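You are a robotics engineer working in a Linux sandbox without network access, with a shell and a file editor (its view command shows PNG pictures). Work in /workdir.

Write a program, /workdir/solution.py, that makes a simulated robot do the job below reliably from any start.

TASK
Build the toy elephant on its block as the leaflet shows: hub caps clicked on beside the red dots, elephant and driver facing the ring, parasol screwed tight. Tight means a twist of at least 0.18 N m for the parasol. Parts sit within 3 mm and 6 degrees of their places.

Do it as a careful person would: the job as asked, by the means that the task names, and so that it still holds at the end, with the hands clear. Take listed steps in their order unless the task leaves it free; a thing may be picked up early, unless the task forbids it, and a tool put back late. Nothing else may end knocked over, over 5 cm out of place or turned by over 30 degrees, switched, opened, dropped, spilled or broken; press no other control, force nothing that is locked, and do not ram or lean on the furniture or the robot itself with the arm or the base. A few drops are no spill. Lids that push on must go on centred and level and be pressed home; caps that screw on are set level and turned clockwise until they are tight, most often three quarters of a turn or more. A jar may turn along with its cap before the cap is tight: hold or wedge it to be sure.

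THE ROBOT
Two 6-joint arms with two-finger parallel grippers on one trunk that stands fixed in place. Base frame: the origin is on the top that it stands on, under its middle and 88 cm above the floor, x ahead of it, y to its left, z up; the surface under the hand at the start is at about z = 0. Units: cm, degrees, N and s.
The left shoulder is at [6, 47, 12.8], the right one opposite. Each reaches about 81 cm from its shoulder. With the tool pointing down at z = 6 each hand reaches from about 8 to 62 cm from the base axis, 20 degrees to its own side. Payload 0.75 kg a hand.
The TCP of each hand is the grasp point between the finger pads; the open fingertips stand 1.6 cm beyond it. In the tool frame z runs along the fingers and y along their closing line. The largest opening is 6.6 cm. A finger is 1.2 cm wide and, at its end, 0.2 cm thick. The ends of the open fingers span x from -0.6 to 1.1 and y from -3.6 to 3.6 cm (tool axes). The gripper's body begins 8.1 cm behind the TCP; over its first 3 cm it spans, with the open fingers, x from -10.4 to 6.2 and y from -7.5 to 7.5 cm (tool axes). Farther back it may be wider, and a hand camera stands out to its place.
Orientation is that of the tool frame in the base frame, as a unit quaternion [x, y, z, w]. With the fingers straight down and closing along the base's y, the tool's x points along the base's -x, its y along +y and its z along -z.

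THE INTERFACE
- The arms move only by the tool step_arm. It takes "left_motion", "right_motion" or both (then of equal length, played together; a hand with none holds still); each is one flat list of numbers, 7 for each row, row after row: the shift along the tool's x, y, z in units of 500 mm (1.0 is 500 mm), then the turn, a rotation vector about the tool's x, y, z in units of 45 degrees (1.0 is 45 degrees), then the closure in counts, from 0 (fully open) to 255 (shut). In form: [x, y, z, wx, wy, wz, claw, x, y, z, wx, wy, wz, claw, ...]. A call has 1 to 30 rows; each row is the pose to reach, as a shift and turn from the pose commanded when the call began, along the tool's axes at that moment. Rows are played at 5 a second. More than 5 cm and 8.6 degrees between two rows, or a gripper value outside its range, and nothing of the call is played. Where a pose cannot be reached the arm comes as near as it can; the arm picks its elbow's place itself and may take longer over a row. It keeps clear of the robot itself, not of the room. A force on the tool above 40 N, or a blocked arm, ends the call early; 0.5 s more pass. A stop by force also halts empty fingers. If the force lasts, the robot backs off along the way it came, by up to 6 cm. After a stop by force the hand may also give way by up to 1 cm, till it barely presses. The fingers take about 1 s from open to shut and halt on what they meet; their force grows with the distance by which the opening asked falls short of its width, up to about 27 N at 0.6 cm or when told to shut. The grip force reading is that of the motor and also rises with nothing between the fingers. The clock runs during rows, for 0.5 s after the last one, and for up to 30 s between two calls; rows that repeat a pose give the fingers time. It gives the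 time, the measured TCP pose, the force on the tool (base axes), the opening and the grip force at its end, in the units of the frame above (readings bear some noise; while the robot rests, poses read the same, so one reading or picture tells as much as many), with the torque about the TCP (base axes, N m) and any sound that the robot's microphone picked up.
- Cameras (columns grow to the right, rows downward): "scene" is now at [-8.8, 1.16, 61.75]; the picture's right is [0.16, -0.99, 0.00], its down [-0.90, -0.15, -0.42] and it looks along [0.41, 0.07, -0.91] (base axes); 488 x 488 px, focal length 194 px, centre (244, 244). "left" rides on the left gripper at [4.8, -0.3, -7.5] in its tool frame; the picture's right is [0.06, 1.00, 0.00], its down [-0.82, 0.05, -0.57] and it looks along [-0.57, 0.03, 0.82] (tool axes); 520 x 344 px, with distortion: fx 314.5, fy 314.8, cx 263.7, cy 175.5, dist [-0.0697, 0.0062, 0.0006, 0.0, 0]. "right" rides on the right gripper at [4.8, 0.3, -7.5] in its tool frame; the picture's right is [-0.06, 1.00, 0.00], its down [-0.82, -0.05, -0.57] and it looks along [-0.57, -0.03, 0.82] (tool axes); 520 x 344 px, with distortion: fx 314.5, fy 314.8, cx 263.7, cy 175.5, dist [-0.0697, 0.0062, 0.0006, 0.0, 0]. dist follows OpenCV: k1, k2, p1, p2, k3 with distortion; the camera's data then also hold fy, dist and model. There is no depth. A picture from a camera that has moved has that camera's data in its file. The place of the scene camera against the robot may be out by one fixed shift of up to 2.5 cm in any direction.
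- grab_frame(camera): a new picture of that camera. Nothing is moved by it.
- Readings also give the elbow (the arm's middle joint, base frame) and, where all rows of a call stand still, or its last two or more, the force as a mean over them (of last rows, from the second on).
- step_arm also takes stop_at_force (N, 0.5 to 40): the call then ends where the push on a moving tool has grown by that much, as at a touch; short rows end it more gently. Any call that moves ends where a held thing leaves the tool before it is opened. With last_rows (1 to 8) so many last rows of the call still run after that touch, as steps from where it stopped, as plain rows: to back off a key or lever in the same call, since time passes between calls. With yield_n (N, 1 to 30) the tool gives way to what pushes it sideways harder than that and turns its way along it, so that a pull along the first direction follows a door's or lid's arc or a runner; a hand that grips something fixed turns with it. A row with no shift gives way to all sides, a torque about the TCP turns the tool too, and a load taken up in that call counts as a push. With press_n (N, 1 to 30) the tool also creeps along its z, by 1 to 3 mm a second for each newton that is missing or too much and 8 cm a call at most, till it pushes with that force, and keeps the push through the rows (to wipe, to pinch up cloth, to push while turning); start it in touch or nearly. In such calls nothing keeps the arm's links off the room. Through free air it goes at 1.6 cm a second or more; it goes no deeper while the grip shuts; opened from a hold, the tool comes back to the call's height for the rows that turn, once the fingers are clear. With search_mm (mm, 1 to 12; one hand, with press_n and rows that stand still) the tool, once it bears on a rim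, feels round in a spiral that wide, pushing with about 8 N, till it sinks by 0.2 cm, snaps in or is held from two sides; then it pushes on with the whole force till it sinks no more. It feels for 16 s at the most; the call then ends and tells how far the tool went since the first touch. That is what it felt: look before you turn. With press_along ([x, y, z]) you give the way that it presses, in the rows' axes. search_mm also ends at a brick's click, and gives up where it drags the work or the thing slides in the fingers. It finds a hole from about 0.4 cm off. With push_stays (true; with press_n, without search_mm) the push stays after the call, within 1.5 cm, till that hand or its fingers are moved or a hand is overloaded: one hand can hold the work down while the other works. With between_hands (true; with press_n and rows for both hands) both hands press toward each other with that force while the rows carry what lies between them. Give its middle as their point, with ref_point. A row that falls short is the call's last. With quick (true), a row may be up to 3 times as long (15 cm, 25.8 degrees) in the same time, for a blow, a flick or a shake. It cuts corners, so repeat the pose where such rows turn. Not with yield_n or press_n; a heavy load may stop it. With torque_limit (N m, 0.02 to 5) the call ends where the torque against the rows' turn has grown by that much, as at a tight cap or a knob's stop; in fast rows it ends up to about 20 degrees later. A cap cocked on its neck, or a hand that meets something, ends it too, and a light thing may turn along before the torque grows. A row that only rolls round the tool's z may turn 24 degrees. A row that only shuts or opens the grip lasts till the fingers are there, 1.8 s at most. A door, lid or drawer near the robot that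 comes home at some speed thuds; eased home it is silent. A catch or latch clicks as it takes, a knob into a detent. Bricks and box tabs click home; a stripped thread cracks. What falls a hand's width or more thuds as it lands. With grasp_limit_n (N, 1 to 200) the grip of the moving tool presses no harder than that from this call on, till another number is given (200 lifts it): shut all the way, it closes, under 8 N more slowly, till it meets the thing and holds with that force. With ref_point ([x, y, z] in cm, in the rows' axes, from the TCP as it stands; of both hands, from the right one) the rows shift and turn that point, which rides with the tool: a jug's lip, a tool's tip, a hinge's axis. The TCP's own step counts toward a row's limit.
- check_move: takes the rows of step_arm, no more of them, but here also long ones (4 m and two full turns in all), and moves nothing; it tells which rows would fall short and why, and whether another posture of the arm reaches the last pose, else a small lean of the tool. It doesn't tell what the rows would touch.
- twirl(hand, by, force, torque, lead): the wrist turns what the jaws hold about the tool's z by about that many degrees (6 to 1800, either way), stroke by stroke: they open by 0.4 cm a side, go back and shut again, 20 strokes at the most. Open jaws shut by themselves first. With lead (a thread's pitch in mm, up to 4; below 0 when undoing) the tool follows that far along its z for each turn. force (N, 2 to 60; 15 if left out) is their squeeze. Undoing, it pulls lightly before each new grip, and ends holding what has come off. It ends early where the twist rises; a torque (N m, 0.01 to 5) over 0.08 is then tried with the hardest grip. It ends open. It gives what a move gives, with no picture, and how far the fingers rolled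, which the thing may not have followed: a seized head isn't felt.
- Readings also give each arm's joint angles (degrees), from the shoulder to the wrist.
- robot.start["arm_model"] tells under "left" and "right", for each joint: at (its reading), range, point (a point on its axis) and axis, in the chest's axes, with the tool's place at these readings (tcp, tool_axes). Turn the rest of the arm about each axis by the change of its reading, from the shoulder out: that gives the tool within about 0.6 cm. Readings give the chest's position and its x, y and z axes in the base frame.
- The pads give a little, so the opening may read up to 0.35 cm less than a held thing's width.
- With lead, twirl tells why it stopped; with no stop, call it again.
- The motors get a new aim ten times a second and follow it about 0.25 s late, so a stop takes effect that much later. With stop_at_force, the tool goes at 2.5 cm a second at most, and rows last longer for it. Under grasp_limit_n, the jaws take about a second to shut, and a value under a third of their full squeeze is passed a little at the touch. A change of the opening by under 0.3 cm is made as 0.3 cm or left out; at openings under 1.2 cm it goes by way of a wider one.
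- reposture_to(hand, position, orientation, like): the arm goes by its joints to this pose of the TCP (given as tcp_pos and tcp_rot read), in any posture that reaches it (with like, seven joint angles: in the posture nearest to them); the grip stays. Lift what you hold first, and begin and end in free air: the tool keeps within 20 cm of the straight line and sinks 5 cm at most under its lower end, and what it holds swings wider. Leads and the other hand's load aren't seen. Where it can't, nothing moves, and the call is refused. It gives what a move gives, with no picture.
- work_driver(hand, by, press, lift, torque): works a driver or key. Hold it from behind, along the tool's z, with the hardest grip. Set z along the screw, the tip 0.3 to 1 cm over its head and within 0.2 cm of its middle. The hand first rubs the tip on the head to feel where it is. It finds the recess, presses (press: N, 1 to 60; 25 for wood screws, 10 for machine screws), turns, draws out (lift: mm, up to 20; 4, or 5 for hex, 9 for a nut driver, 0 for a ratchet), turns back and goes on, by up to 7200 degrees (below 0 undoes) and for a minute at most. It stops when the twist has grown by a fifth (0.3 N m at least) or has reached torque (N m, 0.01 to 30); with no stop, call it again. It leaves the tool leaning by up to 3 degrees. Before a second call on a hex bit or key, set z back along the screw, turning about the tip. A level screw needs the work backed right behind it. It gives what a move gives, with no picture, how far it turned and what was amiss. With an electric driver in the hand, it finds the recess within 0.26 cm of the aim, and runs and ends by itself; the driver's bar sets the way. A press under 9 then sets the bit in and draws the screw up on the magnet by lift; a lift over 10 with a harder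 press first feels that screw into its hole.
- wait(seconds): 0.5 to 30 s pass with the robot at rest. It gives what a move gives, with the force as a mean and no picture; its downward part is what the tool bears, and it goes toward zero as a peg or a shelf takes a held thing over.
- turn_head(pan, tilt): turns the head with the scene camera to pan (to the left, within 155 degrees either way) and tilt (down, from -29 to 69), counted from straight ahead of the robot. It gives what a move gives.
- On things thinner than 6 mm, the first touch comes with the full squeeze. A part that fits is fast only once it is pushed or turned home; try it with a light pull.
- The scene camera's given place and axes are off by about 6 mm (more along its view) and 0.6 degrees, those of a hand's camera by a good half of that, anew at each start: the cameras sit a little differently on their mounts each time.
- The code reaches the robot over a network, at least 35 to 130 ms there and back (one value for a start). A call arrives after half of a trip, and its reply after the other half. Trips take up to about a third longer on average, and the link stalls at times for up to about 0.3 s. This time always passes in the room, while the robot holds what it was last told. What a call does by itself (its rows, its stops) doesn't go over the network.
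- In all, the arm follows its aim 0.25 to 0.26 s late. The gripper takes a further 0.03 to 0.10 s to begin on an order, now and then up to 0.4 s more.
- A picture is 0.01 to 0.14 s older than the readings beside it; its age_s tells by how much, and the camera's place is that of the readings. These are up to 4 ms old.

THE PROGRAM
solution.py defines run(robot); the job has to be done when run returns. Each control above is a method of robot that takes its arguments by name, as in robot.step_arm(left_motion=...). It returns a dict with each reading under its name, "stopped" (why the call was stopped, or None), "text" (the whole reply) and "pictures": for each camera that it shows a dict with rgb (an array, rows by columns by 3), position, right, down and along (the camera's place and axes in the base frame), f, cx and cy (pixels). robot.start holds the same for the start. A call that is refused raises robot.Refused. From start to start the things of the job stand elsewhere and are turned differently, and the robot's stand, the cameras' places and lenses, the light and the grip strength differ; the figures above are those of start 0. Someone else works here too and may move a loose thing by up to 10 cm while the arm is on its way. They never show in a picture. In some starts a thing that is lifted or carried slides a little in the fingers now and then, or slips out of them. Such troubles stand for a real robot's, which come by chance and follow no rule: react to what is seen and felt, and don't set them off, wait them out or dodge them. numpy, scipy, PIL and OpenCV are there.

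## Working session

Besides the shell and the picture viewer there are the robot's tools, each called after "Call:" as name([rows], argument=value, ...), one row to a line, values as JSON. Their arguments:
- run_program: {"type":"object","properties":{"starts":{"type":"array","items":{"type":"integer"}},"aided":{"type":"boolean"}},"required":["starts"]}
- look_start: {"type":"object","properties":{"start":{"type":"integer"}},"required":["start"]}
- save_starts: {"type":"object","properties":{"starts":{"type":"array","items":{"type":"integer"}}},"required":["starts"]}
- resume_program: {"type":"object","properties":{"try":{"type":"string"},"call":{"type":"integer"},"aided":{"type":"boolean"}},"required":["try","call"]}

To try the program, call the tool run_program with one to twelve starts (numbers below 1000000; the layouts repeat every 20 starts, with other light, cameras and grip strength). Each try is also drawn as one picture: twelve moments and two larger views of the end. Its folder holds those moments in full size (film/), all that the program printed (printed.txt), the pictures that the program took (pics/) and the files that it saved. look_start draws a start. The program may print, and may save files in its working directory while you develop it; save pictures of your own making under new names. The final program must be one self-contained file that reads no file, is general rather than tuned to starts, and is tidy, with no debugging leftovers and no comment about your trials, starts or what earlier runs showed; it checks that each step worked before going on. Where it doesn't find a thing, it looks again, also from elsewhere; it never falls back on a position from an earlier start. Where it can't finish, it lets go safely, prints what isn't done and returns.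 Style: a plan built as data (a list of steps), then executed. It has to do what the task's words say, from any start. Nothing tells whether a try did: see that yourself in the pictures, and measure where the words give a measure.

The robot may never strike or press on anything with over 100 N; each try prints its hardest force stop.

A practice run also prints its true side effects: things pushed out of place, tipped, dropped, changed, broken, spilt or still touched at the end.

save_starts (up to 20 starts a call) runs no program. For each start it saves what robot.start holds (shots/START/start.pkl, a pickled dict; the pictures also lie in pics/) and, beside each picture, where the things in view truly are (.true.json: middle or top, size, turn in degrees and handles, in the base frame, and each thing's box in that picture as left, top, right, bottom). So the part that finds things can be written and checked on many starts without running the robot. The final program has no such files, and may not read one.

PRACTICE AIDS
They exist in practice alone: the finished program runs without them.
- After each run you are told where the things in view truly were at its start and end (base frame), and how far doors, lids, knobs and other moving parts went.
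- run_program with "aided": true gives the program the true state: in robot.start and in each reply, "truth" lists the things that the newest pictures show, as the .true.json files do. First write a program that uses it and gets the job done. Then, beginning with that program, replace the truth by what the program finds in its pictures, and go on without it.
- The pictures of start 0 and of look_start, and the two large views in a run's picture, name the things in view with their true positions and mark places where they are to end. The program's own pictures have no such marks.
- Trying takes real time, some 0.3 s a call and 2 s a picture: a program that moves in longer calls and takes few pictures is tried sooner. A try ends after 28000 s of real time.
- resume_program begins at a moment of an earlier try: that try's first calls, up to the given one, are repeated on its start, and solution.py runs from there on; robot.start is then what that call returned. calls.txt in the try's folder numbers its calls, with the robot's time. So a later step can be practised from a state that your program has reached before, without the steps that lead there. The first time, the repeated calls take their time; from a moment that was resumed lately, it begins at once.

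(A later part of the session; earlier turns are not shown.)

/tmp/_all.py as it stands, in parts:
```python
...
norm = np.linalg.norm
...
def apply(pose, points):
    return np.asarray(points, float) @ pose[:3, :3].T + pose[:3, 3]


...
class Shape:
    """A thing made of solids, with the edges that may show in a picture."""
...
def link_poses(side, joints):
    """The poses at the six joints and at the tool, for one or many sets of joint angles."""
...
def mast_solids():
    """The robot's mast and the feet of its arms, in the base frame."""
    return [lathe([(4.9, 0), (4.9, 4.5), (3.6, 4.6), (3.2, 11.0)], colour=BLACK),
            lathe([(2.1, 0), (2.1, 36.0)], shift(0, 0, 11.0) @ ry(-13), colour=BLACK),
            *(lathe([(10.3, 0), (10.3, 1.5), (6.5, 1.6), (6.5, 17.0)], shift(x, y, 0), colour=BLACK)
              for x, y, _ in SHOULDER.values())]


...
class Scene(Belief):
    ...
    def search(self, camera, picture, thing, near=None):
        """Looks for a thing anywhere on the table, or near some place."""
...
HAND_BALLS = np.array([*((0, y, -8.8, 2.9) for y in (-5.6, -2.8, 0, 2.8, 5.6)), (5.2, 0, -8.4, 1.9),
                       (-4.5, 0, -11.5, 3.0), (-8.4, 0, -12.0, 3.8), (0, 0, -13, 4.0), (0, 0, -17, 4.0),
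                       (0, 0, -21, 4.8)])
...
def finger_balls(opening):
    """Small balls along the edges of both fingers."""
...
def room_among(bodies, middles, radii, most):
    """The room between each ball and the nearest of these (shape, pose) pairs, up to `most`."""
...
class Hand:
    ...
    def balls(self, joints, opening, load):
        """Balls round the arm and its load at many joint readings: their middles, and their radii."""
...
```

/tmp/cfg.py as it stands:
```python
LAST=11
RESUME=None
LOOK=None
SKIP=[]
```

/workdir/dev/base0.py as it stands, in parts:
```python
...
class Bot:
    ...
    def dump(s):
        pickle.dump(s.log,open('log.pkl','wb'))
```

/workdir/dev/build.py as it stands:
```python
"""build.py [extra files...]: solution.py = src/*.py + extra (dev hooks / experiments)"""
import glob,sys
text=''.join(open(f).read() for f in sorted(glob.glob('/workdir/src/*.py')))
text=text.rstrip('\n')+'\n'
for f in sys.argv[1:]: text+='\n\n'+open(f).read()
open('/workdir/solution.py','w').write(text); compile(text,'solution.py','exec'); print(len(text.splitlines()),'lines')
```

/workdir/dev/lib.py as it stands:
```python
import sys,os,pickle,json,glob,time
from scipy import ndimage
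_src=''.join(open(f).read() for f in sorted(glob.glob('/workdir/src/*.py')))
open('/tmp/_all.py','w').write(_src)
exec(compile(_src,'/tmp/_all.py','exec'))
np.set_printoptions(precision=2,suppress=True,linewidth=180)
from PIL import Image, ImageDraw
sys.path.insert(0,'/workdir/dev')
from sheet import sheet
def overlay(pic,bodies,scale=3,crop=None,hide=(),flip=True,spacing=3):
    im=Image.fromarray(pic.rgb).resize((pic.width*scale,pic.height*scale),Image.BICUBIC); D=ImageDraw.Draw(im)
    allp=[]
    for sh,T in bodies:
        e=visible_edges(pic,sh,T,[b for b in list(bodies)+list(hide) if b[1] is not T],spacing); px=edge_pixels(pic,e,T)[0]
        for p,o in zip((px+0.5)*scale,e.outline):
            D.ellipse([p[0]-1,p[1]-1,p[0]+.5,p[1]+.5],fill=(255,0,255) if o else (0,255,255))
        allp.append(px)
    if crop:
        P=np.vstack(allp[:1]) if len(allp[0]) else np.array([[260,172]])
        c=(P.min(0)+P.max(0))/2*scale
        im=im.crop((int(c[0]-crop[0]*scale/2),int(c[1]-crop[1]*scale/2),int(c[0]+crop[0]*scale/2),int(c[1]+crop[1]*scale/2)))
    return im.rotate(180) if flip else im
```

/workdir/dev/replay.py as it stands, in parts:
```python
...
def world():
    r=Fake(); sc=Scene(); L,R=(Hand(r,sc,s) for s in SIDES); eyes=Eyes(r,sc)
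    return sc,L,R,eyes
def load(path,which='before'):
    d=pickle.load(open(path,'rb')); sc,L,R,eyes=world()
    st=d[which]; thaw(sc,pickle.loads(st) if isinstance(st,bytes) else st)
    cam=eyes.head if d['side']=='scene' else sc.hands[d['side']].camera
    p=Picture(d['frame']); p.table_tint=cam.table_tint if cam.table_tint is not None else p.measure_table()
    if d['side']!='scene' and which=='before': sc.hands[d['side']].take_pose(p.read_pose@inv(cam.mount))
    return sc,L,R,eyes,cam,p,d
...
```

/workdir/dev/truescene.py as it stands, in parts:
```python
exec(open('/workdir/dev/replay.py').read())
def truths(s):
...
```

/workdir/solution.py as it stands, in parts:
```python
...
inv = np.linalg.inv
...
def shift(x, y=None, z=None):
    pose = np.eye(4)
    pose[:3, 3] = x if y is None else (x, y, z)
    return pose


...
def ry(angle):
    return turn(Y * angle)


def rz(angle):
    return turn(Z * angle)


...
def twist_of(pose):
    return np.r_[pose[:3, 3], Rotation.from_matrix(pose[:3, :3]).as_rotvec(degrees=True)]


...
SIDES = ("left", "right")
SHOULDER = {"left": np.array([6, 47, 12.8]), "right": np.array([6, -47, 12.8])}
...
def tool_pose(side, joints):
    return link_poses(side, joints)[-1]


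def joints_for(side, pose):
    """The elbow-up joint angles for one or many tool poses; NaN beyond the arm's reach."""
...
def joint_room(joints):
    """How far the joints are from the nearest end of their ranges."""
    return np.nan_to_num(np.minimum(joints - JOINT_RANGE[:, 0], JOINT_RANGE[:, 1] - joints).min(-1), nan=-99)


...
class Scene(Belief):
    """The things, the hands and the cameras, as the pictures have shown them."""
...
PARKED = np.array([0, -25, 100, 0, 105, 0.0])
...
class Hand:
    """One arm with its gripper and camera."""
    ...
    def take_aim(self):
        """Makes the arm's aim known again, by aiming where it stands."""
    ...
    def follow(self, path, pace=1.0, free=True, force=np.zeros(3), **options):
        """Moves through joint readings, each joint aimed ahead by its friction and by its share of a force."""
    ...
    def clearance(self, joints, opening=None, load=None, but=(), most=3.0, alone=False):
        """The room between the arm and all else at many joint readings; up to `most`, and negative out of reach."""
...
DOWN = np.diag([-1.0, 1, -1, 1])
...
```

```bash
cd /workdir; cat src/f_scene.py
```

```text
# ---------------------------------------------------------------- the things on the table

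# spins: how many turns about z look alike (0 for a round thing); ups: the ways up that it can rest.
Kind = namedtuple("Kind", "solids spins ups")
KINDS = {
    "leaflet": Kind(leaflet_solids, 1, [Z]),
    "block": Kind(stand_solids, 1, [Z]),
    "cart": Kind(cart_solids, 1, [Z]),
    "rest": Kind(rest_solids, 1, [Z]),
    "rack": Kind(rack_solids, 1, [Z]),
    "holder": Kind(holder_solids, 4, [Z]),
    "elephant": Kind(elephant_solids, 1, [Z, (0.1, 1, 0), (0.1, -1, 0)]),
    "saddle": Kind(saddle_solids, 2, [Z, -Z, X, Y]),
    "parasol": Kind(parasol_solids, 0, [X, (0.64, 0, -0.77), (0.94, 0, 0.35)]),
    "seat": Kind(seat_solids, 0, [Z, -Z, (1, 0, 0.17)]),
    "driver": Kind(driver_solids, 1, [Z, -X, (-0.5, 0.87, 0), (-0.5, -0.87, 0), (0.97, 0, 0.25)]),
    "axle": Kind(axle_solids, 0, [(0.97, 0, -0.25), Z]),
    "wheel": Kind(wheel_solids, 0, [Z, X]),
    "cap": Kind(cap_solids, 0, [X, Z]),
}

# Where the fixtures hold the parts: the fixture, the part's pose in it, and its play in cm and degrees.
ENDS = {"front": -1, "rear": 1}
STEADY = ("leaflet", "block", "cart")
NESTS = {"cart": ("block", np.eye(4), (0.1, 0.08, 0.02), (0.1, 0.1, 0.8)),
         "parasol": ("holder", shift(0, 0, 0.62), (0.08, 0.08, 0.04), (2, 2, 0))}
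for end, sign in ENDS.items():
    NESTS[f"{end} axle"] = ("rest", shift(-4.0, 3.4 * sign, 3.0) @ ry(90), (0.04, 0.06, 0.25), (0.8, 0.8, 0))
    NESTS[f"{end} wheel"] = ("rack", shift(3.0, 3.4 * sign, 3.0) @ ry(90), (0.06, 0.1, 0.12), (2, 2.5, 0))
    NESTS[f"{end} cap"] = ("rack", shift(-2.42, 3.4 * sign, 3.0) @ ry(-90), (0.05, 0.06, 0.15), (2, 1, 0))


class Thing(Node):
    def __init__(self, name):
        super().__init__()
        self.name, self.kind = name, KINDS[name.split()[-1]]
        self.shape = shape_of(self.kind.solids)
        self.found, self.new, self.confirmed, self.fit = False, True, False, None
        self.slid = np.zeros(3)

    @property
    def middle(self):
        return apply(self.pose, self.shape.middle)

    def resting(self, up):
        """Its pose on the table with this way up, and with its middle over the origin."""
        pose = turn_onto(up, Z) if angle_between(up, Z) < 179 else rx(180)
        return shift(*-apply(pose, self.shape.middle)[:2], -apply(pose, self.shape.vertices)[:, 2].min()) @ pose

    def on_table(self, pose, aside, yaw):
        """The covariance of this pose on the table, when it may have slid and turned so much."""
        upright = self.kind.ups[0] is Z and pose[2, 2] > 0.99
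        height, tilt = (0.02, 0.15) if upright else (0.1, 4)
        return spread_about(self.shape.middle, spread_of((aside, aside, height), (tilt, tilt, yaw), pose[:3, :3].T))


class Camera(Node):
    """A camera on its mount, which sits a little off the place that the robot reports."""

    def __init__(self, name, mount, parent=None):
        super().__init__(mount, parent)
        self.name, self.mount, self.table_tint = name, mount, None


class Scene(Belief):
    """The things, the hands and the cameras, as the pictures have shown them."""

    def __init__(self):
        super().__init__()
        self.hands, self.sounds = {}, ""
        names = ["leaflet", "block", "rest", "rack", "elephant", "saddle", "holder", "parasol", "seat", "driver"]
        names += [name for name in NESTS if name not in names]
        self.things = {name: self.add(Thing(name)) for name in names}

    def __getitem__(self, name):
        return self.things[name]

    def family(self, thing):
        """A thing and all that rides on it."""
        riders = [other for other in self.things.values() if other.parent is thing and other.found]
        return [thing] + [member for rider in riders for member in self.family(rider)]

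    def forget(self, thing):
        """Takes a thing, and all that it holds, as no longer found."""
        for member in self.family(thing):
            member.found = member.confirmed = False

    def obstacles(self, but=()):
        """The robot's mast and the things that are found, as (shape, pose)."""
        things = [thing for thing in self.things.values() if thing.found and thing not in but]
        return [(shape_of(mast_solids), np.eye(4)), *((thing.shape, thing.pose) for thing in things)]

    def bodies(self, camera, but=(), everything=False):
        """All that may hide something from a camera, as (shape, pose in the camera's frame)."""
        bodies = self.obstacles(but)
        for hand in self.hands.values():
            bodies.append((hand.fingers, hand.tool.pose))
            if hand.camera is not camera:
                bodies.append((shape_of(hand_solids), hand.tool.pose))
        view = inv(camera.pose)
        return [(shape, view @ pose) for shape, pose in bodies
                if everything or apply(view @ pose, shape.middle)[2] > -shape.radius]

    def fit(self, camera, picture, node, shape, others, slack):
        """Fits a node's shape to a picture; gives the fit and a function that takes it in."""
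        pose, slopes, spread = self.relative(camera, node)
        spread = spread + viewing_error(shape, pose) + slack
        fit = align(picture, shape, pose, spread, others)

        def accept():
            self.loosen(node, slack)
            self.learn(slopes, spread, fit.change, fit.spread)
        return fit, accept

    def measure(self, camera, picture, thing, slack=None):
        """Whether a picture shows the thing where it should be; None if too little of it could show."""
        others = self.bodies(camera, [thing])
        fit, accept = self.fit(camera, picture, thing, thing.shape, others, 0)
        if slack is not None and fit.share < SURE_SHARE:
            loose, accept_loose = self.fit(camera, picture, thing, thing.shape, others, slack)
            if loose.share > fit.share + 0.07:
                fit, accept = loose, accept_loose
        thing.fit = fit
        if fit.points < 25:
            return None
        if fit.share > LEAST_SHARE:
            accept()
        return fit.share > LEAST_SHARE

    def in_view(self, camera, picture, farthest):
        """The things near enough to be measured in a picture, the largest first."""
        sizes = {}
        for thing in self.things.values():
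            middle = apply(inv(camera.pose), thing.middle)
            size = thing.shape.radius / norm(middle) * picture.focal[0]
            if thing.found and 2 < middle[2] < farthest and picture.inside(picture.project(middle), -size / 3):
                sizes[thing] = size
        return sorted(sizes, key=sizes.get, reverse=True)

    def match(self, camera, picture, thing, riders, near):
        """The best match for a thing that holds these riders, in all of a picture that nothing else explains."""
        shape = Shape(*thing.shape.solids,
                      *(placed(local, solid) for rider, local in riders for solid in rider.shape.solids))
        others = self.bodies(camera, [thing, *(rider for rider, _ in riders)])
        taken = shadow(picture, others, 1) | ~picture.table_area(camera.pose)
        view, matches, trials = inv(camera.pose), [], []
        rests = [rz(yaw) @ thing.resting(up) for up in thing.kind.ups
                 for spins in [thing.kind.spins if abs(up[2]) == 1 else 1]
                 for yaw in (np.arange(0, 360 / spins, 15) if spins else [0])]
        for place, distance in seeds(picture, camera.pose, shape, taken, near):
            matcher = Matcher(picture, shape, distance, taken)
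            reach = 0.7 * shape.radius / distance * picture.focal[0] + 2
            matches += [matcher.slide_level(camera.pose, shift(*place[:2], 0) @ rest, reach) for rest in rests]
        for score, pose in sorted(matches, key=lambda match: -match[0]):
            if len(trials) < 6 and score > 0 and all(apart(pose, trial.pose) for trial in trials):
                spread = thing.on_table(pose, 0.006 * norm(pose[:3, 3] - camera.pose[:3, 3]), 6)
                fit = align(picture, shape, view @ pose, spread + 9 * viewing_error(shape, view @ pose), others)
                tiny = shape.radius / norm(pose[:3, 3] - camera.pose[:3, 3]) * picture.focal[0] < 9
                usual = 1.0 if angle_between(pose[2, :3], thing.kind.ups[0]) < 5 or not thing.new else 0.7
                trials.append(Match(score * usual * (0.25 if tiny else fit.share ** 2), pose, fit, riders, tiny))
        return max(trials, key=lambda trial: trial.score, default=None)

    def search(self, camera, picture, thing, near=None):
        """Looks for a thing anywhere on the table, or near some place."""
        nested = [(self[name], nest[1]) for name, nest in NESTS.items()
                  if nest[0] == thing.name and (self[name].new or self[name].parent is thing)]
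        choices = [nested] + [[]] * (thing.name == "holder" and bool(nested))
        matches = [self.match(camera, picture, thing, choice, near) for choice in choices]
        best = max(filter(None, matches), key=lambda match: match.score, default=None)
        if best is None or (best.fit.share < LEAST_SHARE and not best.tiny):
            return False
        self.reset(thing, None, best.pose, thing.on_table(best.pose, 10, 30))
        pose, slopes, before = self.relative(camera, thing)
        gain = before @ inv(before + best.fit.spread + viewing_error(thing.shape, pose))
        self.learn(slopes, before + 1e-8 * np.eye(6), gain @ best.fit.change, before - gain @ before)
        thing.found, thing.new, thing.fit = True, False, best.fit
        for rider, _ in nested:
            rider.found, rider.new, rider.parent = False, True, None
        for rider, local in best.riders:
            self.reset(rider, thing, local, spread_of(*NESTS[rider.name][2:]))
            rider.found, rider.new, rider.confirmed = True, False, True
        return True


Match = namedtuple("Match", "score pose fit riders tiny")
SURE_SHARE, LEAST_SHARE, HEAD_SHARE = 0.5, 0.38, 0.3


def apart(pose, other):
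    step = twist_of(inv(pose) @ other)
    return norm(step[:3]) > 1.5 or norm(step[3:]) > 25


def seeds(picture, camera, shape, taken, near):
    """Places on the table where a picture has unexplained patches of a shape's colours, with their distances."""
    shares = np.bincount(shape.skin[1], minlength=8) / len(shape.skin[1])
    colours = [colour for colour in range(HOLE) if shares[colour] > 0.1]
    evidence = picture.likeness[colours].max(0) * ~taken
    height = shape.middle[2] - shape.vertices[:, 2].min()
    size = shape.radius / camera[2, 3] * picture.focal[0] * 0.8
    evidence = cv2.GaussianBlur(evidence, (0, 0), max(size / 2.5, 1)) - cv2.GaussianBlur(evidence, (0, 0), size)
    found, best = [], evidence.max()
    for _ in range(30):
        _, peak, _, pixel = cv2.minMaxLoc(evidence)
        if peak < max(0.04, 0.25 * best) or len(found) == 10:
            break
        cv2.circle(evidence, pixel, int(size) + 2, 0, -1)
        place = on_level(camera, picture.rays(pixel), min(height, 4))
        if near is None or norm(place[:2] - near[0][:2]) < near[1]:
            found.append((place, norm(place - camera[:3, 3])))
    return found
```

```bash
cd /workdir; cat dev/mk.py; cat dev/x_job.py | head -90; grep -n "def mast_solids" -A8 src/c_models.py; grep -n "def hand_solids" -A10 src/c_models.py
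```

```text
"""mk.py last [resume=run_dir:k | resume=run_dir:k:lookcall] [skip=..] [extra files]"""
import sys,subprocess,pickle
last=int(sys.argv[1]); res=None; skip=[]; extra=[]; look=None
for a in sys.argv[2:]:
    if a.startswith('resume='):
        d,k,*l=a[7:].split(':'); res=f'/workdir/runs/{d}/states/{k}.pkl'
        if l: look=(f'/workdir/runs/{d}/looks/{l[0]}.pkl',int(l[0]))
        print('resume',d,'call',look[1] if l else pickle.load(open(res,'rb'))['calls'])
    elif a.startswith('skip='): skip=list(map(int,a[5:].split(',')))
    else: extra.append(a)
open('/tmp/cfg.py','w').write(f'LAST={last}\nRESUME={res!r}\nLOOK={look!r}\nSKIP={skip}\n')
subprocess.run(['python3','dev/build.py','dev/hooks.py','/tmp/cfg.py','dev/x_job.py',*extra])
def _mis(b, step):
    p, base = b.scene[step.part], b.scene[step.base]
    pose = inv(base.pose) @ p.pose
    alike = min(look_alikes(p), key=lambda t: norm(twist_of(inv(step.seat @ t) @ pose)[3:]))
    off = apply(pose @ inv(alike), step.tip) - apply(step.seat, step.tip)
    _, _, cov = b.scene.relative(base, p)
    _, aside, _ = b.misfit(step, step.tip); return 'tip left %.2f' % b.misfit(step).left, 'aside', aside, 'rot', b.seat_pose(step)[:3,:3] @ twist_of(inv(step.seat) @ pose @ inv(alike))[3:]
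    J = pose[:3, :3] @ adjoint(shift(-apply(inv(alike), step.tip)))[:3]
    return 'tip', off, 'sd', np.sqrt(np.diag(J @ cov @ J.T)), 'rot', step.seat[:3,:3] @ twist_of(inv(step.seat) @ pose @ inv(alike))[3:]
def _after_look(self, seen, b, hand, slacks=None, **k):
    st = DEV.step
    if st and DEV.job.scene[st.part].found and norm(DEV.job.scene[st.part].pose[:3,3] - (DEV.job.scene[st.base].pose @ st.seat)[:3,3]) < st.travel + 4:
        log('   ', *_mis(DEV.job, st))
wrap_method(Eyes, 'look', _after_look)
def _after_follow(self, r, b, path, pace=1.0, free=True, **k):
    log('move', self.side, 'rows/pace', pace, 'err', (tool_pose(self.side, self.joints) - tool_pose(self.side, path[-1]))[:3, 3], 'at', self.tool.pose[:3, 3], 'F', self.force, 'op %.2f' % self.opening, *(['TWIST %.2f' % (self.torque @ self.tool.pose[:3, 2] / self.tool.pose[2, 2]), 'Mz', self.torque[2]] if pace == 0.6 else []), *(['local', twist_of(self.held.local)] if self.held and 0 else []))
wrap_method(Hand, 'follow', _after_follow)
wrap_method(Hand, 'grip', lambda self, r, b, opening, *a, **k: log('grip', self.side, '%.2f ->' % opening, self.opening, self.reply[self.side + '_grip_force']))
wrap_method(Handler, 'approach', None, lambda self, part, hold: log('PICK', part.name, hold.hand.side, 'cost %.1f' % hold.cost, 'lean', round(np.degrees(np.arctan2(-hold.grip.pose[0,2], -hold.grip.pose[2,2]))), 'z', (part.pose @ hold.turned @ hold.grip.pose)[:3, 2]))
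def save_state(b, k):
    os.makedirs('states', exist_ok=True)
    pickle.dump(dict(scene=freeze(b.scene), start=DEV.start, k=k, calls=DEV.calls, eyes=b.eyes.finger_looks, done=set(b.done), reply={h.side: {a: v for a, v in h.reply.items() if a != 'pictures'} for h in b.hands}), open(f'states/{k}.pkl', 'wb'))
    log('STATE', k)
def begin(robot):
    robot = Spy(robot); DEV.step = None
    if RESUME:
        st = pickle.load(open(RESUME, 'rb')); robot.start = st['start']; DEV.calls = st['calls']
        if LOOK: st['scene'] = pickle.load(open(LOOK[0], 'rb'))['after']; DEV.calls = LOOK[1]
    DEV.start = robot.start
    b = DEV.job = Builder(robot, [s for k, s in enumerate(PLAN) if k not in SKIP and k < LAST])
    if RESUME:
        thaw(b.scene, st['scene']); b.eyes.finger_looks = st['eyes']; b.done = {n for n in st.get('done', {s.part for s in PLAN[:st['k']]}) if n in b.steps}
        for h in b.hands: h.reply = st['reply'][h.side]
    return b, 0
DEV.saved = 0
def _before_advance(self):
    save_state(self, DEV.saved); DEV.saved += 1
wrap_method(Builder, 'free_hands', None, _before_advance)
def _m(self, step): m = self.misfit(step); return np.array([m.left, norm(m.aside), m.turned])
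def _before_step(self, step): DEV.step = step; log('STEP', step.part)
wrap_method(Builder, 'carry_out', lambda self, r, b, step: log('DONE', step.part, _m(self, step)), _before_step)
wrap_method(Builder, 'inspect', lambda self, r, b, step: log('INSPECT', step.part, self.scene[step.part].confirmed, _m(self, step)))
wrap_method(Eyes, 'confirm', lambda self, r, b, thing: log('CONFIRM', thing.name, r))
wrap_method(Eyes, 'hunt', None, lambda self, thing: log('HUNT', thing.name))
wrap_method(Handler, 'put_down', None, lambda self, hand, pose: log('PUT', hand.held.name, pose[:3, 3], pose[2, :3]))
wrap_method(Handler, 'slide_aside', None, lambda self, f, *a: log('SLIDE', f.name))
_fit = Scene.fit
def _fit_logged(self, camera, picture, node, *a):
    r = _fit(self, camera, picture, node, *a)
    if camera.name == 'scene': log('headfit', node.name, '%.2f/%d' % (r[0].share, r[0].points))
    return r
Scene.fit = _fit_logged
def run(robot):
    try:
        b, first = begin(robot)
        undone = b.build(); log('END', undone, 'cpu %.0f' % time.process_time())
        print('undone', undone, 'calls', DEV.calls)
    except Exception:
        log(traceback.format_exc()); print(traceback.format_exc()[-300:])
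DEV.trace = open('trace.pkl', 'wb')
def _after_play(self, r, b, aims, **k):
    pickle.dump(dict(call=DEV.calls, side=self.side, done=r, aim=np.array(self.aim), last=np.array(aims[-1]), first=np.array(aims[0]), n=len(aims), q=self.joints.copy(), F=self.force, M=np.array(self.reply[self.side + '_torque']), held=self.held and self.held.name, lag=self.lag.copy()), DEV.trace); DEV.trace.flush()
wrap_method(Hand, 'play', _after_play)
146:def mast_solids():
147-    """The robot's mast and the feet of its arms, in the base frame."""
148-    return [lathe([(4.9, 0), (4.9, 4.5), (3.6, 4.6), (3.2, 11.0)], colour=BLACK),
149-            lathe([(2.1, 0), (2.1, 36.0)], shift(0, 0, 11.0) @ ry(-13), colour=BLACK),
150-            *(lathe([(10.3, 0), (10.3, 1.5), (6.5, 1.6), (6.5, 17.0)], shift(x, y, 0), colour=BLACK)
151-              for x, y, _ in SHOULDER.values())]
152-
153-
154-@lru_cache(maxsize=64)
138:def hand_solids():
139-    """The gripper's rail, motor and cameras, in the tool's frame."""
140-    return [box((-2.5, -7.5, -10.2), (2.5, 7.5, -7.2), colour=BLACK),
141-            box((-3.0, -3.0, -23.0), (3.0, 3.0, -10.2), colour=BLACK),
142-            box((-10.6, -2.3, -14.0), (-3.0, 2.3, -10.0), colour=BLACK),
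143-            box((4.2, -1.2, -9.6), (6.3, 1.2, -7.4), colour=BLACK)]
144-
145-
146-def mast_solids():
147-    """The robot's mast and the feet of its arms, in the base frame."""
148-    return [lathe([(4.9, 0), (4.9, 4.5), (3.6, 4.6), (3.2, 11.0)], colour=BLACK),
```

```bash
cd /workdir; cat > dev/x_reach.py <<'E'
def run(robot):
    import pickle
    sc = Scene(); L, R = (Hand(robot, sc, s) for s in SIDES)
    for h in (L, R): h.take_aim()
    for h in (L, R): h.follow([PARKED])
    rng = np.random.default_rng(1); out = []
    while len(out) < 500:
        h = (L, R)[len(out) % 2]
        kind = rng.integers(3)
        centre, radius = ((SHOULDER[h.side][:2], 30), (np.zeros(2), 18), (np.array([20, SHOULDER[h.side][1] * 0.5]), 35))[kind]
        a, r = rng.uniform(0, 2 * np.pi), radius * np.sqrt(rng.uniform())
        p = shift(*(centre + r * np.array([np.cos(a), np.sin(a)])), rng.uniform(1.5, 12)) @ rz(rng.uniform(0, 360)) @ ry(rng.uniform(0, 75)) @ DOWN @ rz(rng.uniform(0, 360))
        j = joints_for(h.side, p)
        if joint_room(j) < 1 or h.clearance(j, alone=True)[0] < 0.1: continue
        path = np.linspace(h.aim, j, 41)[1:]
        path = np.vstack([path[[4, 9, 14, 19, 23, 27]], path[29:]])
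        poses = inv(tool_pose(h.side, h.aim)) @ tool_pose(h.side, path)
        rows = [(*twist_of(pose) / np.repeat([50, 45], 3), 0) for pose in poses]
        try: rep = robot.check_move(**{f"{h.side}_motion": np.ravel(rows).tolist()})
        except robot.Refused as e: print(e); continue
        out.append((h.side, path, rep['text']))
    pickle.dump(out, open('reach.pkl', 'wb'))
E
python3 dev/build.py dev/x_reach.py; tail -5 solution.py
```

```text
2212 lines
        rows = [(*twist_of(pose) / np.repeat([50, 45], 3), 0) for pose in poses]
        try: rep = robot.check_move(**{f"{h.side}_motion": np.ravel(rows).tolist()})
        except robot.Refused as e: print(e); continue
        out.append((h.side, path, rep['text']))
    pickle.dump(out, open('reach.pkl', 'wb'))
```

Call:
run_program(starts=[0])

```text
start 0: the program ran to its end; ended at 50 s after 504 calls; force stops 0; side effects: none; picture: runs/032_start0/film.png
truly, at the start (base frame, cm): wheeled axle middle [12.8, 26.4, 3.0], turned 66.0 degrees; spoked wheel middle [10.3, -12.8, 3.0], turned -25.0 degrees; wheeled axle middle [19.0, 23.6, 3.0], turned 66.0 degrees; spoked wheel middle [16.4, -15.7, 3.0], turned -25.0 degrees; brass elephant middle [33.0, 19.8, 5.0], turned -12.0 degrees; red saddle middle [20.0, 43.8, 1.7], turned -163.0 degrees; round seat middle [18.6, 11.6, 1.0], turned 6.0 degrees; elephant driver middle [27.0, -4.2, 2.0], turned 125.0 degrees; parasol middle [28.5, -26.8, 3.0], turned -165.0 degrees; toy cart middle [21.7, 3.0, 4.7], turned -90.0 degrees; toy elephant leaflet middle [48.7, 3.6, 13.3], turned -90.0 degrees; axle rest middle [16.0, 25.2, 1.6], turned -114.0 degrees; parasol block middle [36.8, -24.2, 1.0], turned -119.0 degrees; wheel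 rack middle [12.2, -17.0, 1.2], turned -115.0 degrees
truly, at the end (base frame, cm): wheeled axle middle [12.8, 26.4, 3.0], turned 66.0 degrees; spoked wheel middle [10.3, -12.8, 3.0], turned -25.0 degrees; wheeled axle middle [19.0, 23.6, 3.0], turned 66.0 degrees; spoked wheel middle [16.4, -15.7, 3.0], turned -25.0 degrees; brass elephant middle [33.0, 19.8, 5.0], turned -12.0 degrees; red saddle middle [20.0, 43.8, 1.7], turned -163.0 degrees; round seat middle [18.6, 11.6, 1.0], turned 6.0 degrees; elephant driver middle [27.0, -4.2, 2.0], turned 125.0 degrees; parasol middle [28.5, -26.8, 3.0], turned -165.0 degrees; parasol block middle [36.8, -24.2, 1.0], turned -119.0 degrees; axle rest middle [16.0, 25.2, 1.6], turned -114.0 degrees; wheel rack middle [12.2, -17.0, 1.2], turned -115.0 degrees
```

```bash
cd /workdir; cat > /tmp/t.py <<'E'
exec(open('/workdir/dev/replay.py').read())
import re
np.set_printoptions(precision=1,suppress=True,linewidth=200)
out=pickle.load(open('/workdir/runs/032_start0/reach.pkl','rb'))
from collections import Counter
print(Counter(re.sub(r'[-\d.]+','#',t)[:150] for _,_,t in out).most_common(8))
for s,p,t in [o for o in out if 'body' in o[2]][:3]: print(t[:700])
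E
python3 /tmp/t.py
```

```text
[('every row is in reach', 419), ("left hand would fall short: row # (row #: the arm would meet the robot's body; short by # cm and # degrees; no clear posture reaches the last pose fro", 9), ("left hand would fall short: row #, #, # (row #: the arm would meet the robot's body; short by # cm and # degrees; no clear posture reaches the last po", 8), ('left hand would fall short: row # (row #: joint # at its end (# is at the shoulder); short by # cm and # degrees; another posture of the arm reaches t', 6), ("left hand would fall short: row #, # (row #: the arm would meet the robot's body; short by # cm and # degrees; no clear posture reaches the last pose ", 6), ('right hand would fall short: row #, #, # (row #: joint # at its end (# is at the shoulder); short by # cm and # degrees; another posture of the arm re', 4), ('right hand would fall short: row # (row #: joint # at its end (# is at the shoulder); short by # cm and # degrees; another posture of the arm reaches ', 3), ('right hand would fall short: row #, #, #, #, #, #, #, # (row #: joint # at its end (# is at the shoulder); short by # cm and # degrees; another postur', 3)]
left hand would fall short: row 15, 16, 17 (row 15: the arm would meet the robot's body; short by 0.9 cm and 2.0 degrees; no clear posture reaches the last pose from here; it does with the tool turned by [-14.0, 26.0, 1.0] degrees about the base axes)
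right hand would fall short: row 15, 16, 17 (row 15: the arm would meet the robot's body; short by 0.7 cm and 1.0 degrees; no clear posture reaches the last pose from here; it does with the tool turned by [6.0, 13.0, 4.0] degrees about the base axes)
left hand would fall short: row 15, 16, 17 (row 15: the arm would meet the robot's body; short by 0.4 cm and 1.0 degrees; no clear posture reaches the last pose from here)
```

```bash
cd /workdir; cat > /tmp/t.py <<'E'
exec(open('/workdir/dev/replay.py').read())
import re
np.set_printoptions(precision=1,suppress=True,linewidth=200)
out=pickle.load(open('/workdir/runs/032_start0/reach.pkl','rb'))
sc,L,R,eyes=world()
mast=mast_solids()
def feats(side,j):
    h=sc.hands[side]; m,r=h.balls(j[None],6.6,None); m=m[0]; lk=link_poses(side,j)
    n=len(HAND_BALLS); big=np.r_[np.arange(n)]
    d_mast=room_among([(Shape(*mast[:2]),np.eye(4))],m,r,20)
    sh=SHOULDER[side]; d_col=np.hypot(*(m[:,:2]-sh[:2]).T); dz=np.maximum(m[:,2]-17,0); d_col=np.hypot(d_col,dz)-r
    a,b=lk[1][:3,3],apply(lk[1],(0,0,30)); t=np.clip((m-a)@(b-a)/900,0,1); d_up=norm(m-a-t[:,None]*(b-a),axis=1)-r; d_up[-6:]=99
    return 'mast %.1f[%d] col %.1f[%d] upper %.1f[%d]'%(d_mast.min(),d_mast.argmin(),d_col.min(),d_col.argmin(),d_up.min(),d_up.argmin()),(d_mast.min(),d_col.min(),d_up.min())
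oth=[]
for s,p,t in out:
    if 'short' in t:
        k=int(re.search(r'\(row (\d+)',t).group(1))-1; j=p[k]
        why_=re.search(r'\(row \d+: ([^;]*); short by ([\d.]+) cm and ([\d.]+)',t)
        if 'body' in t: print(s[0],k,j,tool_pose(s,j)[:3,3],why_.group(2),feats(s,j)[0])
        else: oth.append((s[0],why_.group(1)[:8],k,j))
for o in oth[:14]: print(*o)
ok=np.array([feats(s,p[-1])[1] for s,p,t in out if 'short' not in t])
print(np.sort(ok,0)[:12].T)
E
python3 /tmp/t.py
```

```text
l 14 [ -5.3 -34.8 148.3  -2.3  72.6  54.2] [19. 45.  9.] 0.9 mast 20.0[0] col 7.5[0] upper 8.0[206]
r 14 [-67.2 -22.2 148.8  19.9  61.1 -95.9] [ 17.8 -59.6   6. ] 0.7 mast 20.0[0] col 9.2[4] upper 9.4[4]
l 14 [ 66.3  -5.6 144.2  35.2  94.6 131. ] [-0.7 60.4 11.2] 0.4 mast 20.0[0] col 7.8[7] upper 8.2[7]
l 16 [  24.9  -22.6  151.1   -1.1   51.8 -104.9] [21.9 54.   4.1] 0.9 mast 20.0[0] col 9.2[4] upper 9.2[4]
r 10 [  62.6   26.7   81.9   38.1   82.4 -127. ] [15.8 -1.6 11.8] 1.0 mast 11.8[110] col 22.6[207] upper 30.0[7]
r 11 [-40.    1.2 136.3   3.4  87.6 -18.6] [ 16.5 -54.3   6.5] 0.8 mast 20.0[0] col 11.2[14] upper 12.7[14]
l 16 [-27.3   5.8 137.5 -18.4  87.2 -87.9] [14.  35.8  5.9] 0.5 mast 20.0[0] col 10.8[65] upper 11.0[89]
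l 15 [ 67.6 -22.  140.1 -10.1  87.6 148.6] [13.9 57.  11. ] 0.7 mast 20.0[0] col 9.0[199] upper 9.3[175]
l 16 [ 67.2 -22.5 136.4  -2.2  61.4 -63. ] [15.5 68.  10.7] 0.9 mast 20.0[0] col 14.7[4] upper 15.6[4]
l 14 [ 33.   -0.2 134.1  -8.6  85.1 -51.2] [20.2 52.7  6.7] 0.5 mast 20.0[0] col 11.5[13] upper 12.3[79]
r 16 [ -66.6    5.6  126.4    2.7   52.  -140.7] [ 18.5 -74.    2.1] 0.7 mast 20.0[0] col 19.8[209] upper 20.9[7]
l 13 [ 66.9  -9.4 123.7  -3.1  65.   41.6] [18.1 72.9 11.1] 0.7 mast 20.0[0] col 19.6[209] upper 23.2[206]
r 12 [-66.2  -8.4 129.6  19.3  63.5  20.3] [ 21.9 -68.5   8.8] 0.5 mast 20.0[0] col 18.6[209] upper 21.1[0]
l 16 [-42.3 -11.2 141.7 -13.7  76.6 119.3] [13.3 34.1  6.6] 1.1 mast 20.0[0] col 10.3[0] upper 10.5[199]
l 15 [ -23.7  -27.8  144.9    2.4   80.7 -145. ] [17.2 43.   9.4] 0.5 mast 20.0[0] col 8.3[7] upper 8.6[95]
l 12 [  53.9    4.3  134.1    3.8   93.1 -113.2] [12.3 57.9  7.4] 0.5 mast 20.0[0] col 9.2[11] upper 9.9[17]
l 16 [ -35.    19.7  135.7   27.2   93.6 -132.2] [20.7 47.9  5.5] 0.4 mast 20.0[0] col 10.8[55] upper 12.0[85]
r 12 [-67.6 -11.8 133.6   1.   56.7   9.9] [ 16.  -70.7   7.6] 1.2 mast 20.0[0] col 17.5[210] upper 18.7[5]
l 14 [ 21.9  -5.9 136.4   8.6  83.2 102.2] [18.5 55.2  7.3] 0.6 mast 20.0[0] col 11.5[187] upper 11.5[187]
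l 13 [-47.1  12.9 130.9  -5.6  88.5 -38.4] [14.4 35.1  4.3] 0.7 mast 20.0[0] col 11.3[13] upper 13.4[43]
l 15 [ 20.6 -20.9 151.8 -28.6  72.9  90.8] [19.5 42.3  6.8] 0.9 mast 20.0[0] col 7.7[0] upper 8.3[0]
l 15 [ 67.2  11.2 137.5  55.4  81.1  45.5] [-1.5 71.1  7. ] 1.2 mast 20.0[0] col 16.2[0] upper 16.0[0]
l 14 [ 66.5  10.1 122.3 -16.1  76.6  22.7] [20.5 67.   4.2] 0.6 mast 20.0[0] col 20.7[209] upper 21.1[5]
r 15 [  69.2   31.    93.5   70.8   50.6 -158.1] [11.2  7.6  7.1] 1.5 mast 5.5[77] col 22.8[207] upper 30.5[10]
r 10 [-40.1 -20.5 141.1  13.   77.9  62.2] [ 20.1 -53.2   9.2] 0.4 mast 20.0[0] col 9.7[0] upper 10.4[201]
l 15 [ -4.9 -19.4 147.2  12.4  64.7 -80.1] [21.5 49.6  5.5] 0.5 mast 20.0[0] col 9.5[4] upper 9.7[4]
l 11 [-58.8 -13.4 141.3  20.1  79.5  32.4] [19.1 38.5  8.1] 0.4 mast 20.0[0] col 10.7[201] upper 10.7[201]
l 15 [ 68.2  12.3 119.8 -23.4  98.3 -65.2] [20.8 62.8  9.2] 0.8 mast 20.0[0] col 18.0[11] upper 18.0[59]
l 16 [ 31.6 -13.1 148.8   9.9  53.7  53.7] [18.9 58.2  2.3] 1.0 mast 20.0[0] col 10.5[0] upper 10.6[0]
l 14 [-14.  -11.6 140.4  21.6  91.4 -20.4] [18.6 51.4 10.4] 0.9 mast 20.0[0] col 10.6[5] upper 11.4[5]
l 10 [  57.6    3.5  110.8   15.9   85.4 -127.3] [16.8 74.2 11.9] 0.7 mast 20.0[0] col 21.6[208] upper 23.5[4]
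r 11 [-11.  -13.9 145.9  17.4  72.   16.5] [ 20.1 -44.    5.7] 0.7 mast 20.0[0] col 10.4[201] upper 10.6[206]
r 14 [-66.6  21.8 107.6 -19.5 106.4 121.1] [  9.7 -71.6   9. ] 0.7 mast 20.0[0] col 21.2[111] upper 20.7[193]
l 16 [ -13.4    9.5  140.7   31.4   83.9 -171.5] [20.2 54.2  5.1] 0.3 mast 20.0[0] col 11.1[101] upper 12.0[101]
l 16 [-17.  -13.7 148.8  -8.8  66.2  30. ] [17.4 40.6  3.6] 0.4 mast 20.0[0] col 9.4[5] upper 9.4[5]
r 15 [ 25.3 -11.3 151.9 -33.5  61.9 145.7] [ 22.5 -50.    3.6] 0.8 mast 20.0[0] col 8.6[0] upper 8.8[0]
l 14 [ -7.5   0.7 149.5 -37.3  91.3 -69.4] [11.6 34.1  9.2] 0.9 mast 20.0[0] col 8.2[107] upper 8.1[4]
l 16 [ 67.1  -5.5 137.6 -11.5  47.  -89.6] [18.7 69.7  3.3] 0.9 mast 20.0[0] col 16.7[210] upper 17.3[4]
r joint 6  12 [ 50.    4.  126.1 -48.2  35.5 -97.3]
r joint 6  16 [  68.    25.6   89.7  -11.3   48.4 -110.5]
l joint 4  13 [  19.9    1.2  150.6 -112.3   59.5  -66.4]
r joint 6  9 [  52.7   -2.7  120.4    1.    61.1 -130.7]
l joint 6  14 [-71.   24.3  80.6  -1.3  98.7 113.5]
r joint 6  14 [  59.2   28.5   77.8   19.    84.3 -126.4]
r joint 5  16 [  49.8   54.4   50.7   49.4  103.1 -132.7]
l joint 6  15 [-47.8 -15.3 139.4 -21.   50.4 147.9]
r joint 6  7 [ 51.1 -14.5 138.6 -64.7  44.7 -86.7]
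l joint 6  10 [-50.6 -27.  132.9   8.   65.  129.8]
l joint 6  16 [  32.1    7.   116.6   24.7   84.9 -160.4]
r joint 6  13 [  45.3   -3.2  117.1   10.6   66.3 -139.5]
r joint 6  8 [  60.3   -1.2  108.6   -5.4   82.  -120. ]
l joint 6  16 [  43.3   15.1  115.7  -12.1  100.2 -134.3]
[[0.3 0.5 1.8 2.6 2.6 3.2 3.6 3.8 3.9 5.9 6.3 6.4]
 [4.6 5.6 5.8 6.6 7.  7.6 7.7 8.  8.1 8.1 8.2 8.3]
 [6.5 6.8 7.4 7.7 7.8 8.5 8.5 8.6 8.9 8.9 9.  9.2]]
```

```bash
cd /workdir; cat > /tmp/t.py <<'E'
exec(open('/workdir/dev/replay.py').read())
import re
np.set_printoptions(precision=1,suppress=True,linewidth=200)
out=pickle.load(open('/workdir/runs/032_start0/reach.pkl','rb'))
bad=[];good=[]
for s,p,t in out:
    if 'body' in t:
        k=int(re.search(r'\(row (\d+)',t).group(1))-1
        if abs(p[k][0])<60 and k>6: bad.append((s,p[k])); good.append((s,p[k-1]))
    elif 'short' not in t: good+= [(s,j) for j in p[6:]]
bad.append(('left',np.array([-40.72,-9.59,141.43,16.54,73.98,-154.32])))
def f(s,j):
    T=tool_pose(s,j); T[:3,3]-=SHOULDER[s]*(1,1,0); T=rz(-j[0])@T
    return T
sc,L,R,eyes=world()
def pts(s,j):
    b=np.vstack([HAND_BALLS,finger_balls(6.6)]); return apply(f(s,j),b[:,:3]),b[:,3]
P={k:[pts(*x) for x in v] for k,v in (('b',bad),('g',good))}
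res=[]
for x0 in (-4,0,2,4,6):
  for top in (6,9,13,17,21,25,35):
    d={k:np.array([(np.hypot(np.hypot(m[:,0]-x0,m[:,1]),np.maximum(m[:,2]-top,0))-r).min() for m,r in v]) for k,v in P.items()}
    res.append(((d['g']<d['b'].max()).sum(),x0,top,d['b'].max(),d['g'].min()))
for r in sorted(res)[:5]: print(r)
print(len(good))
for name,fn in dict(tcp=lambda T:np.hypot(*T[:2,3]),m5=lambda T:np.hypot(*apply(T,(0,0,-5))[:2]),m10=lambda T:np.hypot(*apply(T,(0,0,-10))[:2]),m20=lambda T:np.hypot(*apply(T,(0,0,-20))[:2])).items():
    b=np.array([fn(f(*x)) for x in bad]); g=np.array([fn(f(*x)) for x in good]); print(name,np.sort(b),(g<b.max()).sum(),np.sort(g)[:5])
g=sorted(good,key=lambda x:np.hypot(*f(*x)[:2,3]))[:14]
for s,j in g: print(s[0],j,tool_pose(s,j)[:3,3],tool_pose(s,j)[:3,2])
E
python3 /tmp/t.py
```

```text
(np.int64(2310), 6, 6, np.float64(20.342622112025367), np.float64(4.7310407056761))
(np.int64(2332), 4, 6, np.float64(22.24281319762721), np.float64(5.892890107864763))
(np.int64(2339), 6, 9, np.float64(19.59521099784197), np.float64(2.479088395458299))
(np.int64(2340), 6, 13, np.float64(18.62336971372495), np.float64(1.3876802058041449))
(np.int64(2344), 2, 6, np.float64(24.151668323245882), np.float64(7.32384613125135))
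4632
tcp [11.9 12.5 12.8 13.  13.2 13.4 13.8 14.1 14.3 14.5 14.6 14.7 14.8 15.  15.3 15.4 15.6 15.7 15.9 16.  16.7 17.1 17.4 29.2] 2191 [11.3 11.8 12.1 12.2 12.3]
m5 [13.4 13.7 14.  14.4 14.7 15.2 15.8 16.3 16.4 16.5 16.6 16.6 16.6 16.7 17.  17.1 17.3 17.4 17.6 17.6 17.7 18.3 18.5 30.6] 2251 [13.4 13.7 13.8 13.8 14. ]
m10 [14.2 14.9 15.  15.4 16.4 17.  17.3 17.4 17.4 17.5 18.  18.4 18.6 18.6 19.3 19.6 19.8 19.8 20.2 20.3 20.4 21.3 22.4 32. ] 2278 [13.4 13.7 14.  14.2 14.3]
m20 [15.3 17.5 17.6 18.  19.  19.3 19.9 19.9 20.9 20.9 21.2 22.5 22.8 23.2 23.2 25.7 25.8 26.9 26.9 27.5 28.1 28.2 30.2 35.1] 2435 [12.2 12.5 12.6 12.6 12.8]
l [ -74.4  -10.5  138.4    9.9   94.4 -125.2] [12.2 37.5 10.4] [-0.   0.7 -0.7]
l [ -72.5  -10.9  137.4    9.7   94.6 -122.1] [12.6 37.2 10.7] [-0.   0.7 -0.7]
l [ -7.   -8.9 136.3 -14.4  98.6  54.1] [16.4 40.8 11.7] [-0.7 -0.2 -0.7]
l [ -70.7  -11.2  136.5    9.4   94.9 -118.9] [13. 37. 11.] [-0.1  0.7 -0.8]
l [ -23.1  -27.7  143.8    2.3   81.3 -141.3] [17.6 42.9  9.9] [-0.3  0.2 -1. ]
l [ -6.8  -9.3 135.4 -14.1  98.7  52.7] [16.9 40.9 12. ] [-0.7 -0.2 -0.7]
l [ -68.8  -11.6  135.5    9.2   95.2 -115.8] [13.4 36.7 11.4] [-0.1  0.6 -0.8]
l [ -6.6  -9.8 134.5 -13.7  98.9  51.4] [17.4 41.  12.3] [-0.7 -0.2 -0.7]
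l [ -66.9  -12.   134.5    8.9   95.4 -112.7] [13.8 36.5 11.7] [-0.1  0.6 -0.8]
l [  52.4    3.4  133.2    3.7   93.5 -110.1] [12.9 58.1  7.8] [-0.5 -0.6 -0.6]
l [ -6.4 -10.2 133.5 -13.4  99.   50. ] [17.8 41.1 12.6] [-0.7 -0.2 -0.7]
l [-71.2 -41.6 147.   -1.1  74.8  77. ] [ 9.9 34.2 11.2] [-0. -0. -1.]
r [-38.9   0.5 135.3   3.3  88.1 -18.1] [ 17.1 -54.5   6.9] [-0.5  0.5 -0.7]
l [ -65.1  -12.4  133.6    8.7   95.7 -109.5] [14.3 36.3 12.1] [-0.1  0.6 -0.8]
```

```bash
cd /workdir; cat > dev/x_reach.py <<'E'
def run(robot):
    import pickle
    sc = Scene(); L, R = (Hand(robot, sc, s) for s in SIDES)
    for h in (L, R): h.take_aim()
    for h in (L, R): h.follow([PARKED])
    rng = np.random.default_rng(2); out = []
    while len(out) < 900:
        h = (L, R)[len(out) % 2]
        kind = rng.integers(3) == 0
        centre, radius = ((SHOULDER[h.side][:2], 21), (np.zeros(2), 14))[int(kind)]
        a, r = rng.uniform(0, 2 * np.pi), radius * np.sqrt(rng.uniform())
        p = shift(*(centre + r * np.array([np.cos(a), np.sin(a)])), rng.uniform(1.5, 5)) @ rz(rng.uniform(0, 360)) @ ry(rng.uniform(0, 70)) @ DOWN @ rz(rng.uniform(0, 360))
        j = joints_for(h.side, p)
        if joint_room(j) < 1 or h.clearance(j, alone=True)[0] < 0.1 or j[0] * np.sign(SHOULDER[h.side][1]) > 55: continue
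        via = j + (0, -10, -25, 0, 0, 0)
        if joint_room(via) < 1: continue
        path = np.vstack([np.linspace(h.aim, via, 13)[1:], np.linspace(via, j, 19)[1:]])
        poses = inv(tool_pose(h.side, h.aim)) @ tool_pose(h.side, path)
        tw = np.array([twist_of(pose) for pose in poses])
        for k in range(1, 30):
            other = tw[k, 3:] * (1 - 360 / norm(tw[k, 3:]))
            if norm(other - tw[k - 1, 3:]) < norm(tw[k, 3:] - tw[k - 1, 3:]): tw[k, 3:] = other
        rows = np.c_[tw / np.repeat([50, 45], 3), np.zeros(30)]
        try: rep = robot.check_move(**{f"{h.side}_motion": np.ravel(rows).tolist()})
        except robot.Refused as e: print(e); continue
        out.append((h.side, path, rep['text']))
    pickle.dump(out, open('reach.pkl', 'wb'))
E
python3 dev/build.py dev/x_reach.py
```

```text
2217 lines
```

Call:
run_program(starts=[0])

```text
start 0: the program ran to its end; ended at 87 s after 904 calls; force stops 0; side effects: none; picture: runs/033_start0/film.png
truly, at the start (base frame, cm): wheeled axle middle [12.8, 26.4, 3.0], turned 66.0 degrees; spoked wheel middle [10.3, -12.8, 3.0], turned -25.0 degrees; wheeled axle middle [19.0, 23.6, 3.0], turned 66.0 degrees; spoked wheel middle [16.4, -15.7, 3.0], turned -25.0 degrees; brass elephant middle [33.0, 19.8, 5.0], turned -12.0 degrees; red saddle middle [20.0, 43.8, 1.7], turned -163.0 degrees; round seat middle [18.6, 11.6, 1.0], turned 6.0 degrees; elephant driver middle [27.0, -4.2, 2.0], turned 125.0 degrees; parasol middle [28.5, -26.8, 3.0], turned -165.0 degrees; toy cart middle [21.7, 3.0, 4.7], turned -90.0 degrees; toy elephant leaflet middle [48.7, 3.6, 13.3], turned -90.0 degrees; axle rest middle [16.0, 25.2, 1.6], turned -114.0 degrees; parasol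 block middle [36.8, -24.2, 1.0], turned -119.0 degrees; wheel rack middle [12.2, -17.0, 1.2], turned -115.0 degrees
truly, at the end (base frame, cm): wheeled axle middle [12.8, 26.4, 3.0], turned 66.0 degrees; spoked wheel middle [10.3, -12.8, 3.0], turned -25.0 degrees; wheeled axle middle [19.0, 23.6, 3.0], turned 66.0 degrees; spoked wheel middle [16.4, -15.7, 3.0], turned -25.0 degrees; brass elephant middle [33.0, 19.8, 5.0], turned -12.0 degrees; red saddle middle [20.0, 43.8, 1.7], turned -163.0 degrees; round seat middle [18.6, 11.6, 1.0], turned 6.0 degrees; elephant driver middle [27.0, -4.2, 2.0], turned 125.0 degrees; parasol middle [28.5, -26.8, 3.0], turned -165.0 degrees; parasol block middle [36.8, -24.2, 1.0], turned -119.0 degrees; axle rest middle [16.0, 25.2, 1.6], turned -114.0 degrees; wheel rack middle [12.2, -17.0, 1.2], turned -115.0 degrees
```

```bash
cd /workdir; cat > /tmp/t.py <<'E'
exec(open('/workdir/dev/replay.py').read())
import re
from collections import Counter
from scipy.optimize import least_squares, differential_evolution
np.set_printoptions(precision=1,suppress=True,linewidth=200)
out=pickle.load(open('/workdir/runs/033_start0/reach.pkl','rb'))
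bad=[];good=[];C=Counter()
for s,p,t in out:
    near=norm(tool_pose(s,p[-1])[:2,3])<15
    if 'short' in t:
        k=int(re.search(r'\(row (\d+)',t).group(1))-1; w=re.search(r'\(row \d+: ([^;]*); short by ([\d.]+)',t)
        C[near,w.group(1)[:20],k>12]+=1
        if near: print(s[0],k,w.group(1)[:12],w.group(2),p[k],tool_pose(s,p[k])[:3,3],tool_pose(s,p[k])[:3,2])
        elif 'body' in t and k>12: bad.append((s,p[k])); good.append((s,p[k-2]))
    else:
        C[near,'ok']+=1
        if not near: good.append((s,p[-1]))
print(C)
def T(v):
    o=np.array([tool_pose(s,j) for s,j in v]); 
    for k,(s,j) in enumerate(v):
        o[k,:3,3]-=SHOULDER[s]*(1,1,0)
        if s=='right': o[k,1]*=-1
    return o
B,G=T(bad),T(good)
pickle.dump((B,G,bad,good),open('/tmp/bg.pkl','wb'))
def dist(x,P):
    pts=P[:,None,:3,3]-P[:,None,:3,2]*np.linspace(x[0],x[0]+x[1],8)[:,None]
    return np.hypot(np.hypot(pts[...,0]-x[2],pts[...,1]-x[3]),np.maximum(pts[...,2]-x[4],0)).min(1)-x[5]
f=lambda x:(np.maximum(dist(x,B)+.2,0)**2).sum()+(np.maximum(.2-dist(x,G),0)**2).sum()
r=differential_evolution(f,[(-2,20),(0,20),(-10,10),(-10,10),(-10,30),(3,25)],seed=0,tol=1e-4); print(r.x,r.fun,len(B),len(G),dist(r.x,B).max(),dist(r.x,G).min())
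E
python3 /tmp/t.py | tail -40
```

```text
r 18 the arm woul 1.5 [ 73.4  11.7 111.5  74.7  58.9  85.9] [ 2.5 -0.9 15.2] [-0.7  0.5 -0.5]
r 22 the arm woul 0.9 [  70.6   22.8  103.4   59.8   77.7 -146. ] [ 3.  -4.7 10. ] [-0.8  0.2 -0.5]
l 19 the arm woul 0.5 [-73.6  26.6  89.3 -44.2  90.8 115.7] [ 3.7  5.5 11.1] [-0.8  0.1 -0.6]
l 29 the arm woul 1.1 [-67.7  38.4  88.  -48.2  88.  156.6] [7.4 4.2 3.7] [-0.8  0.1 -0.6]
l 28 the arm woul 1.6 [-69.3  20.4 116.4 -61.7  67.  135.2] [3.4 8.  5.3] [-0.8 -0.2 -0.6]
Counter({(np.False_, 'ok'): 578, (np.False_, 'the arm would meet t', True): 221, (np.True_, 'ok'): 96, (np.True_, 'the arm would meet t', True): 5})
[ 3.8 13.4  0.4  0.2 15.5 16.1] 202.2856347695419 221 799 1.6953740005548141 -2.812216337283349
```

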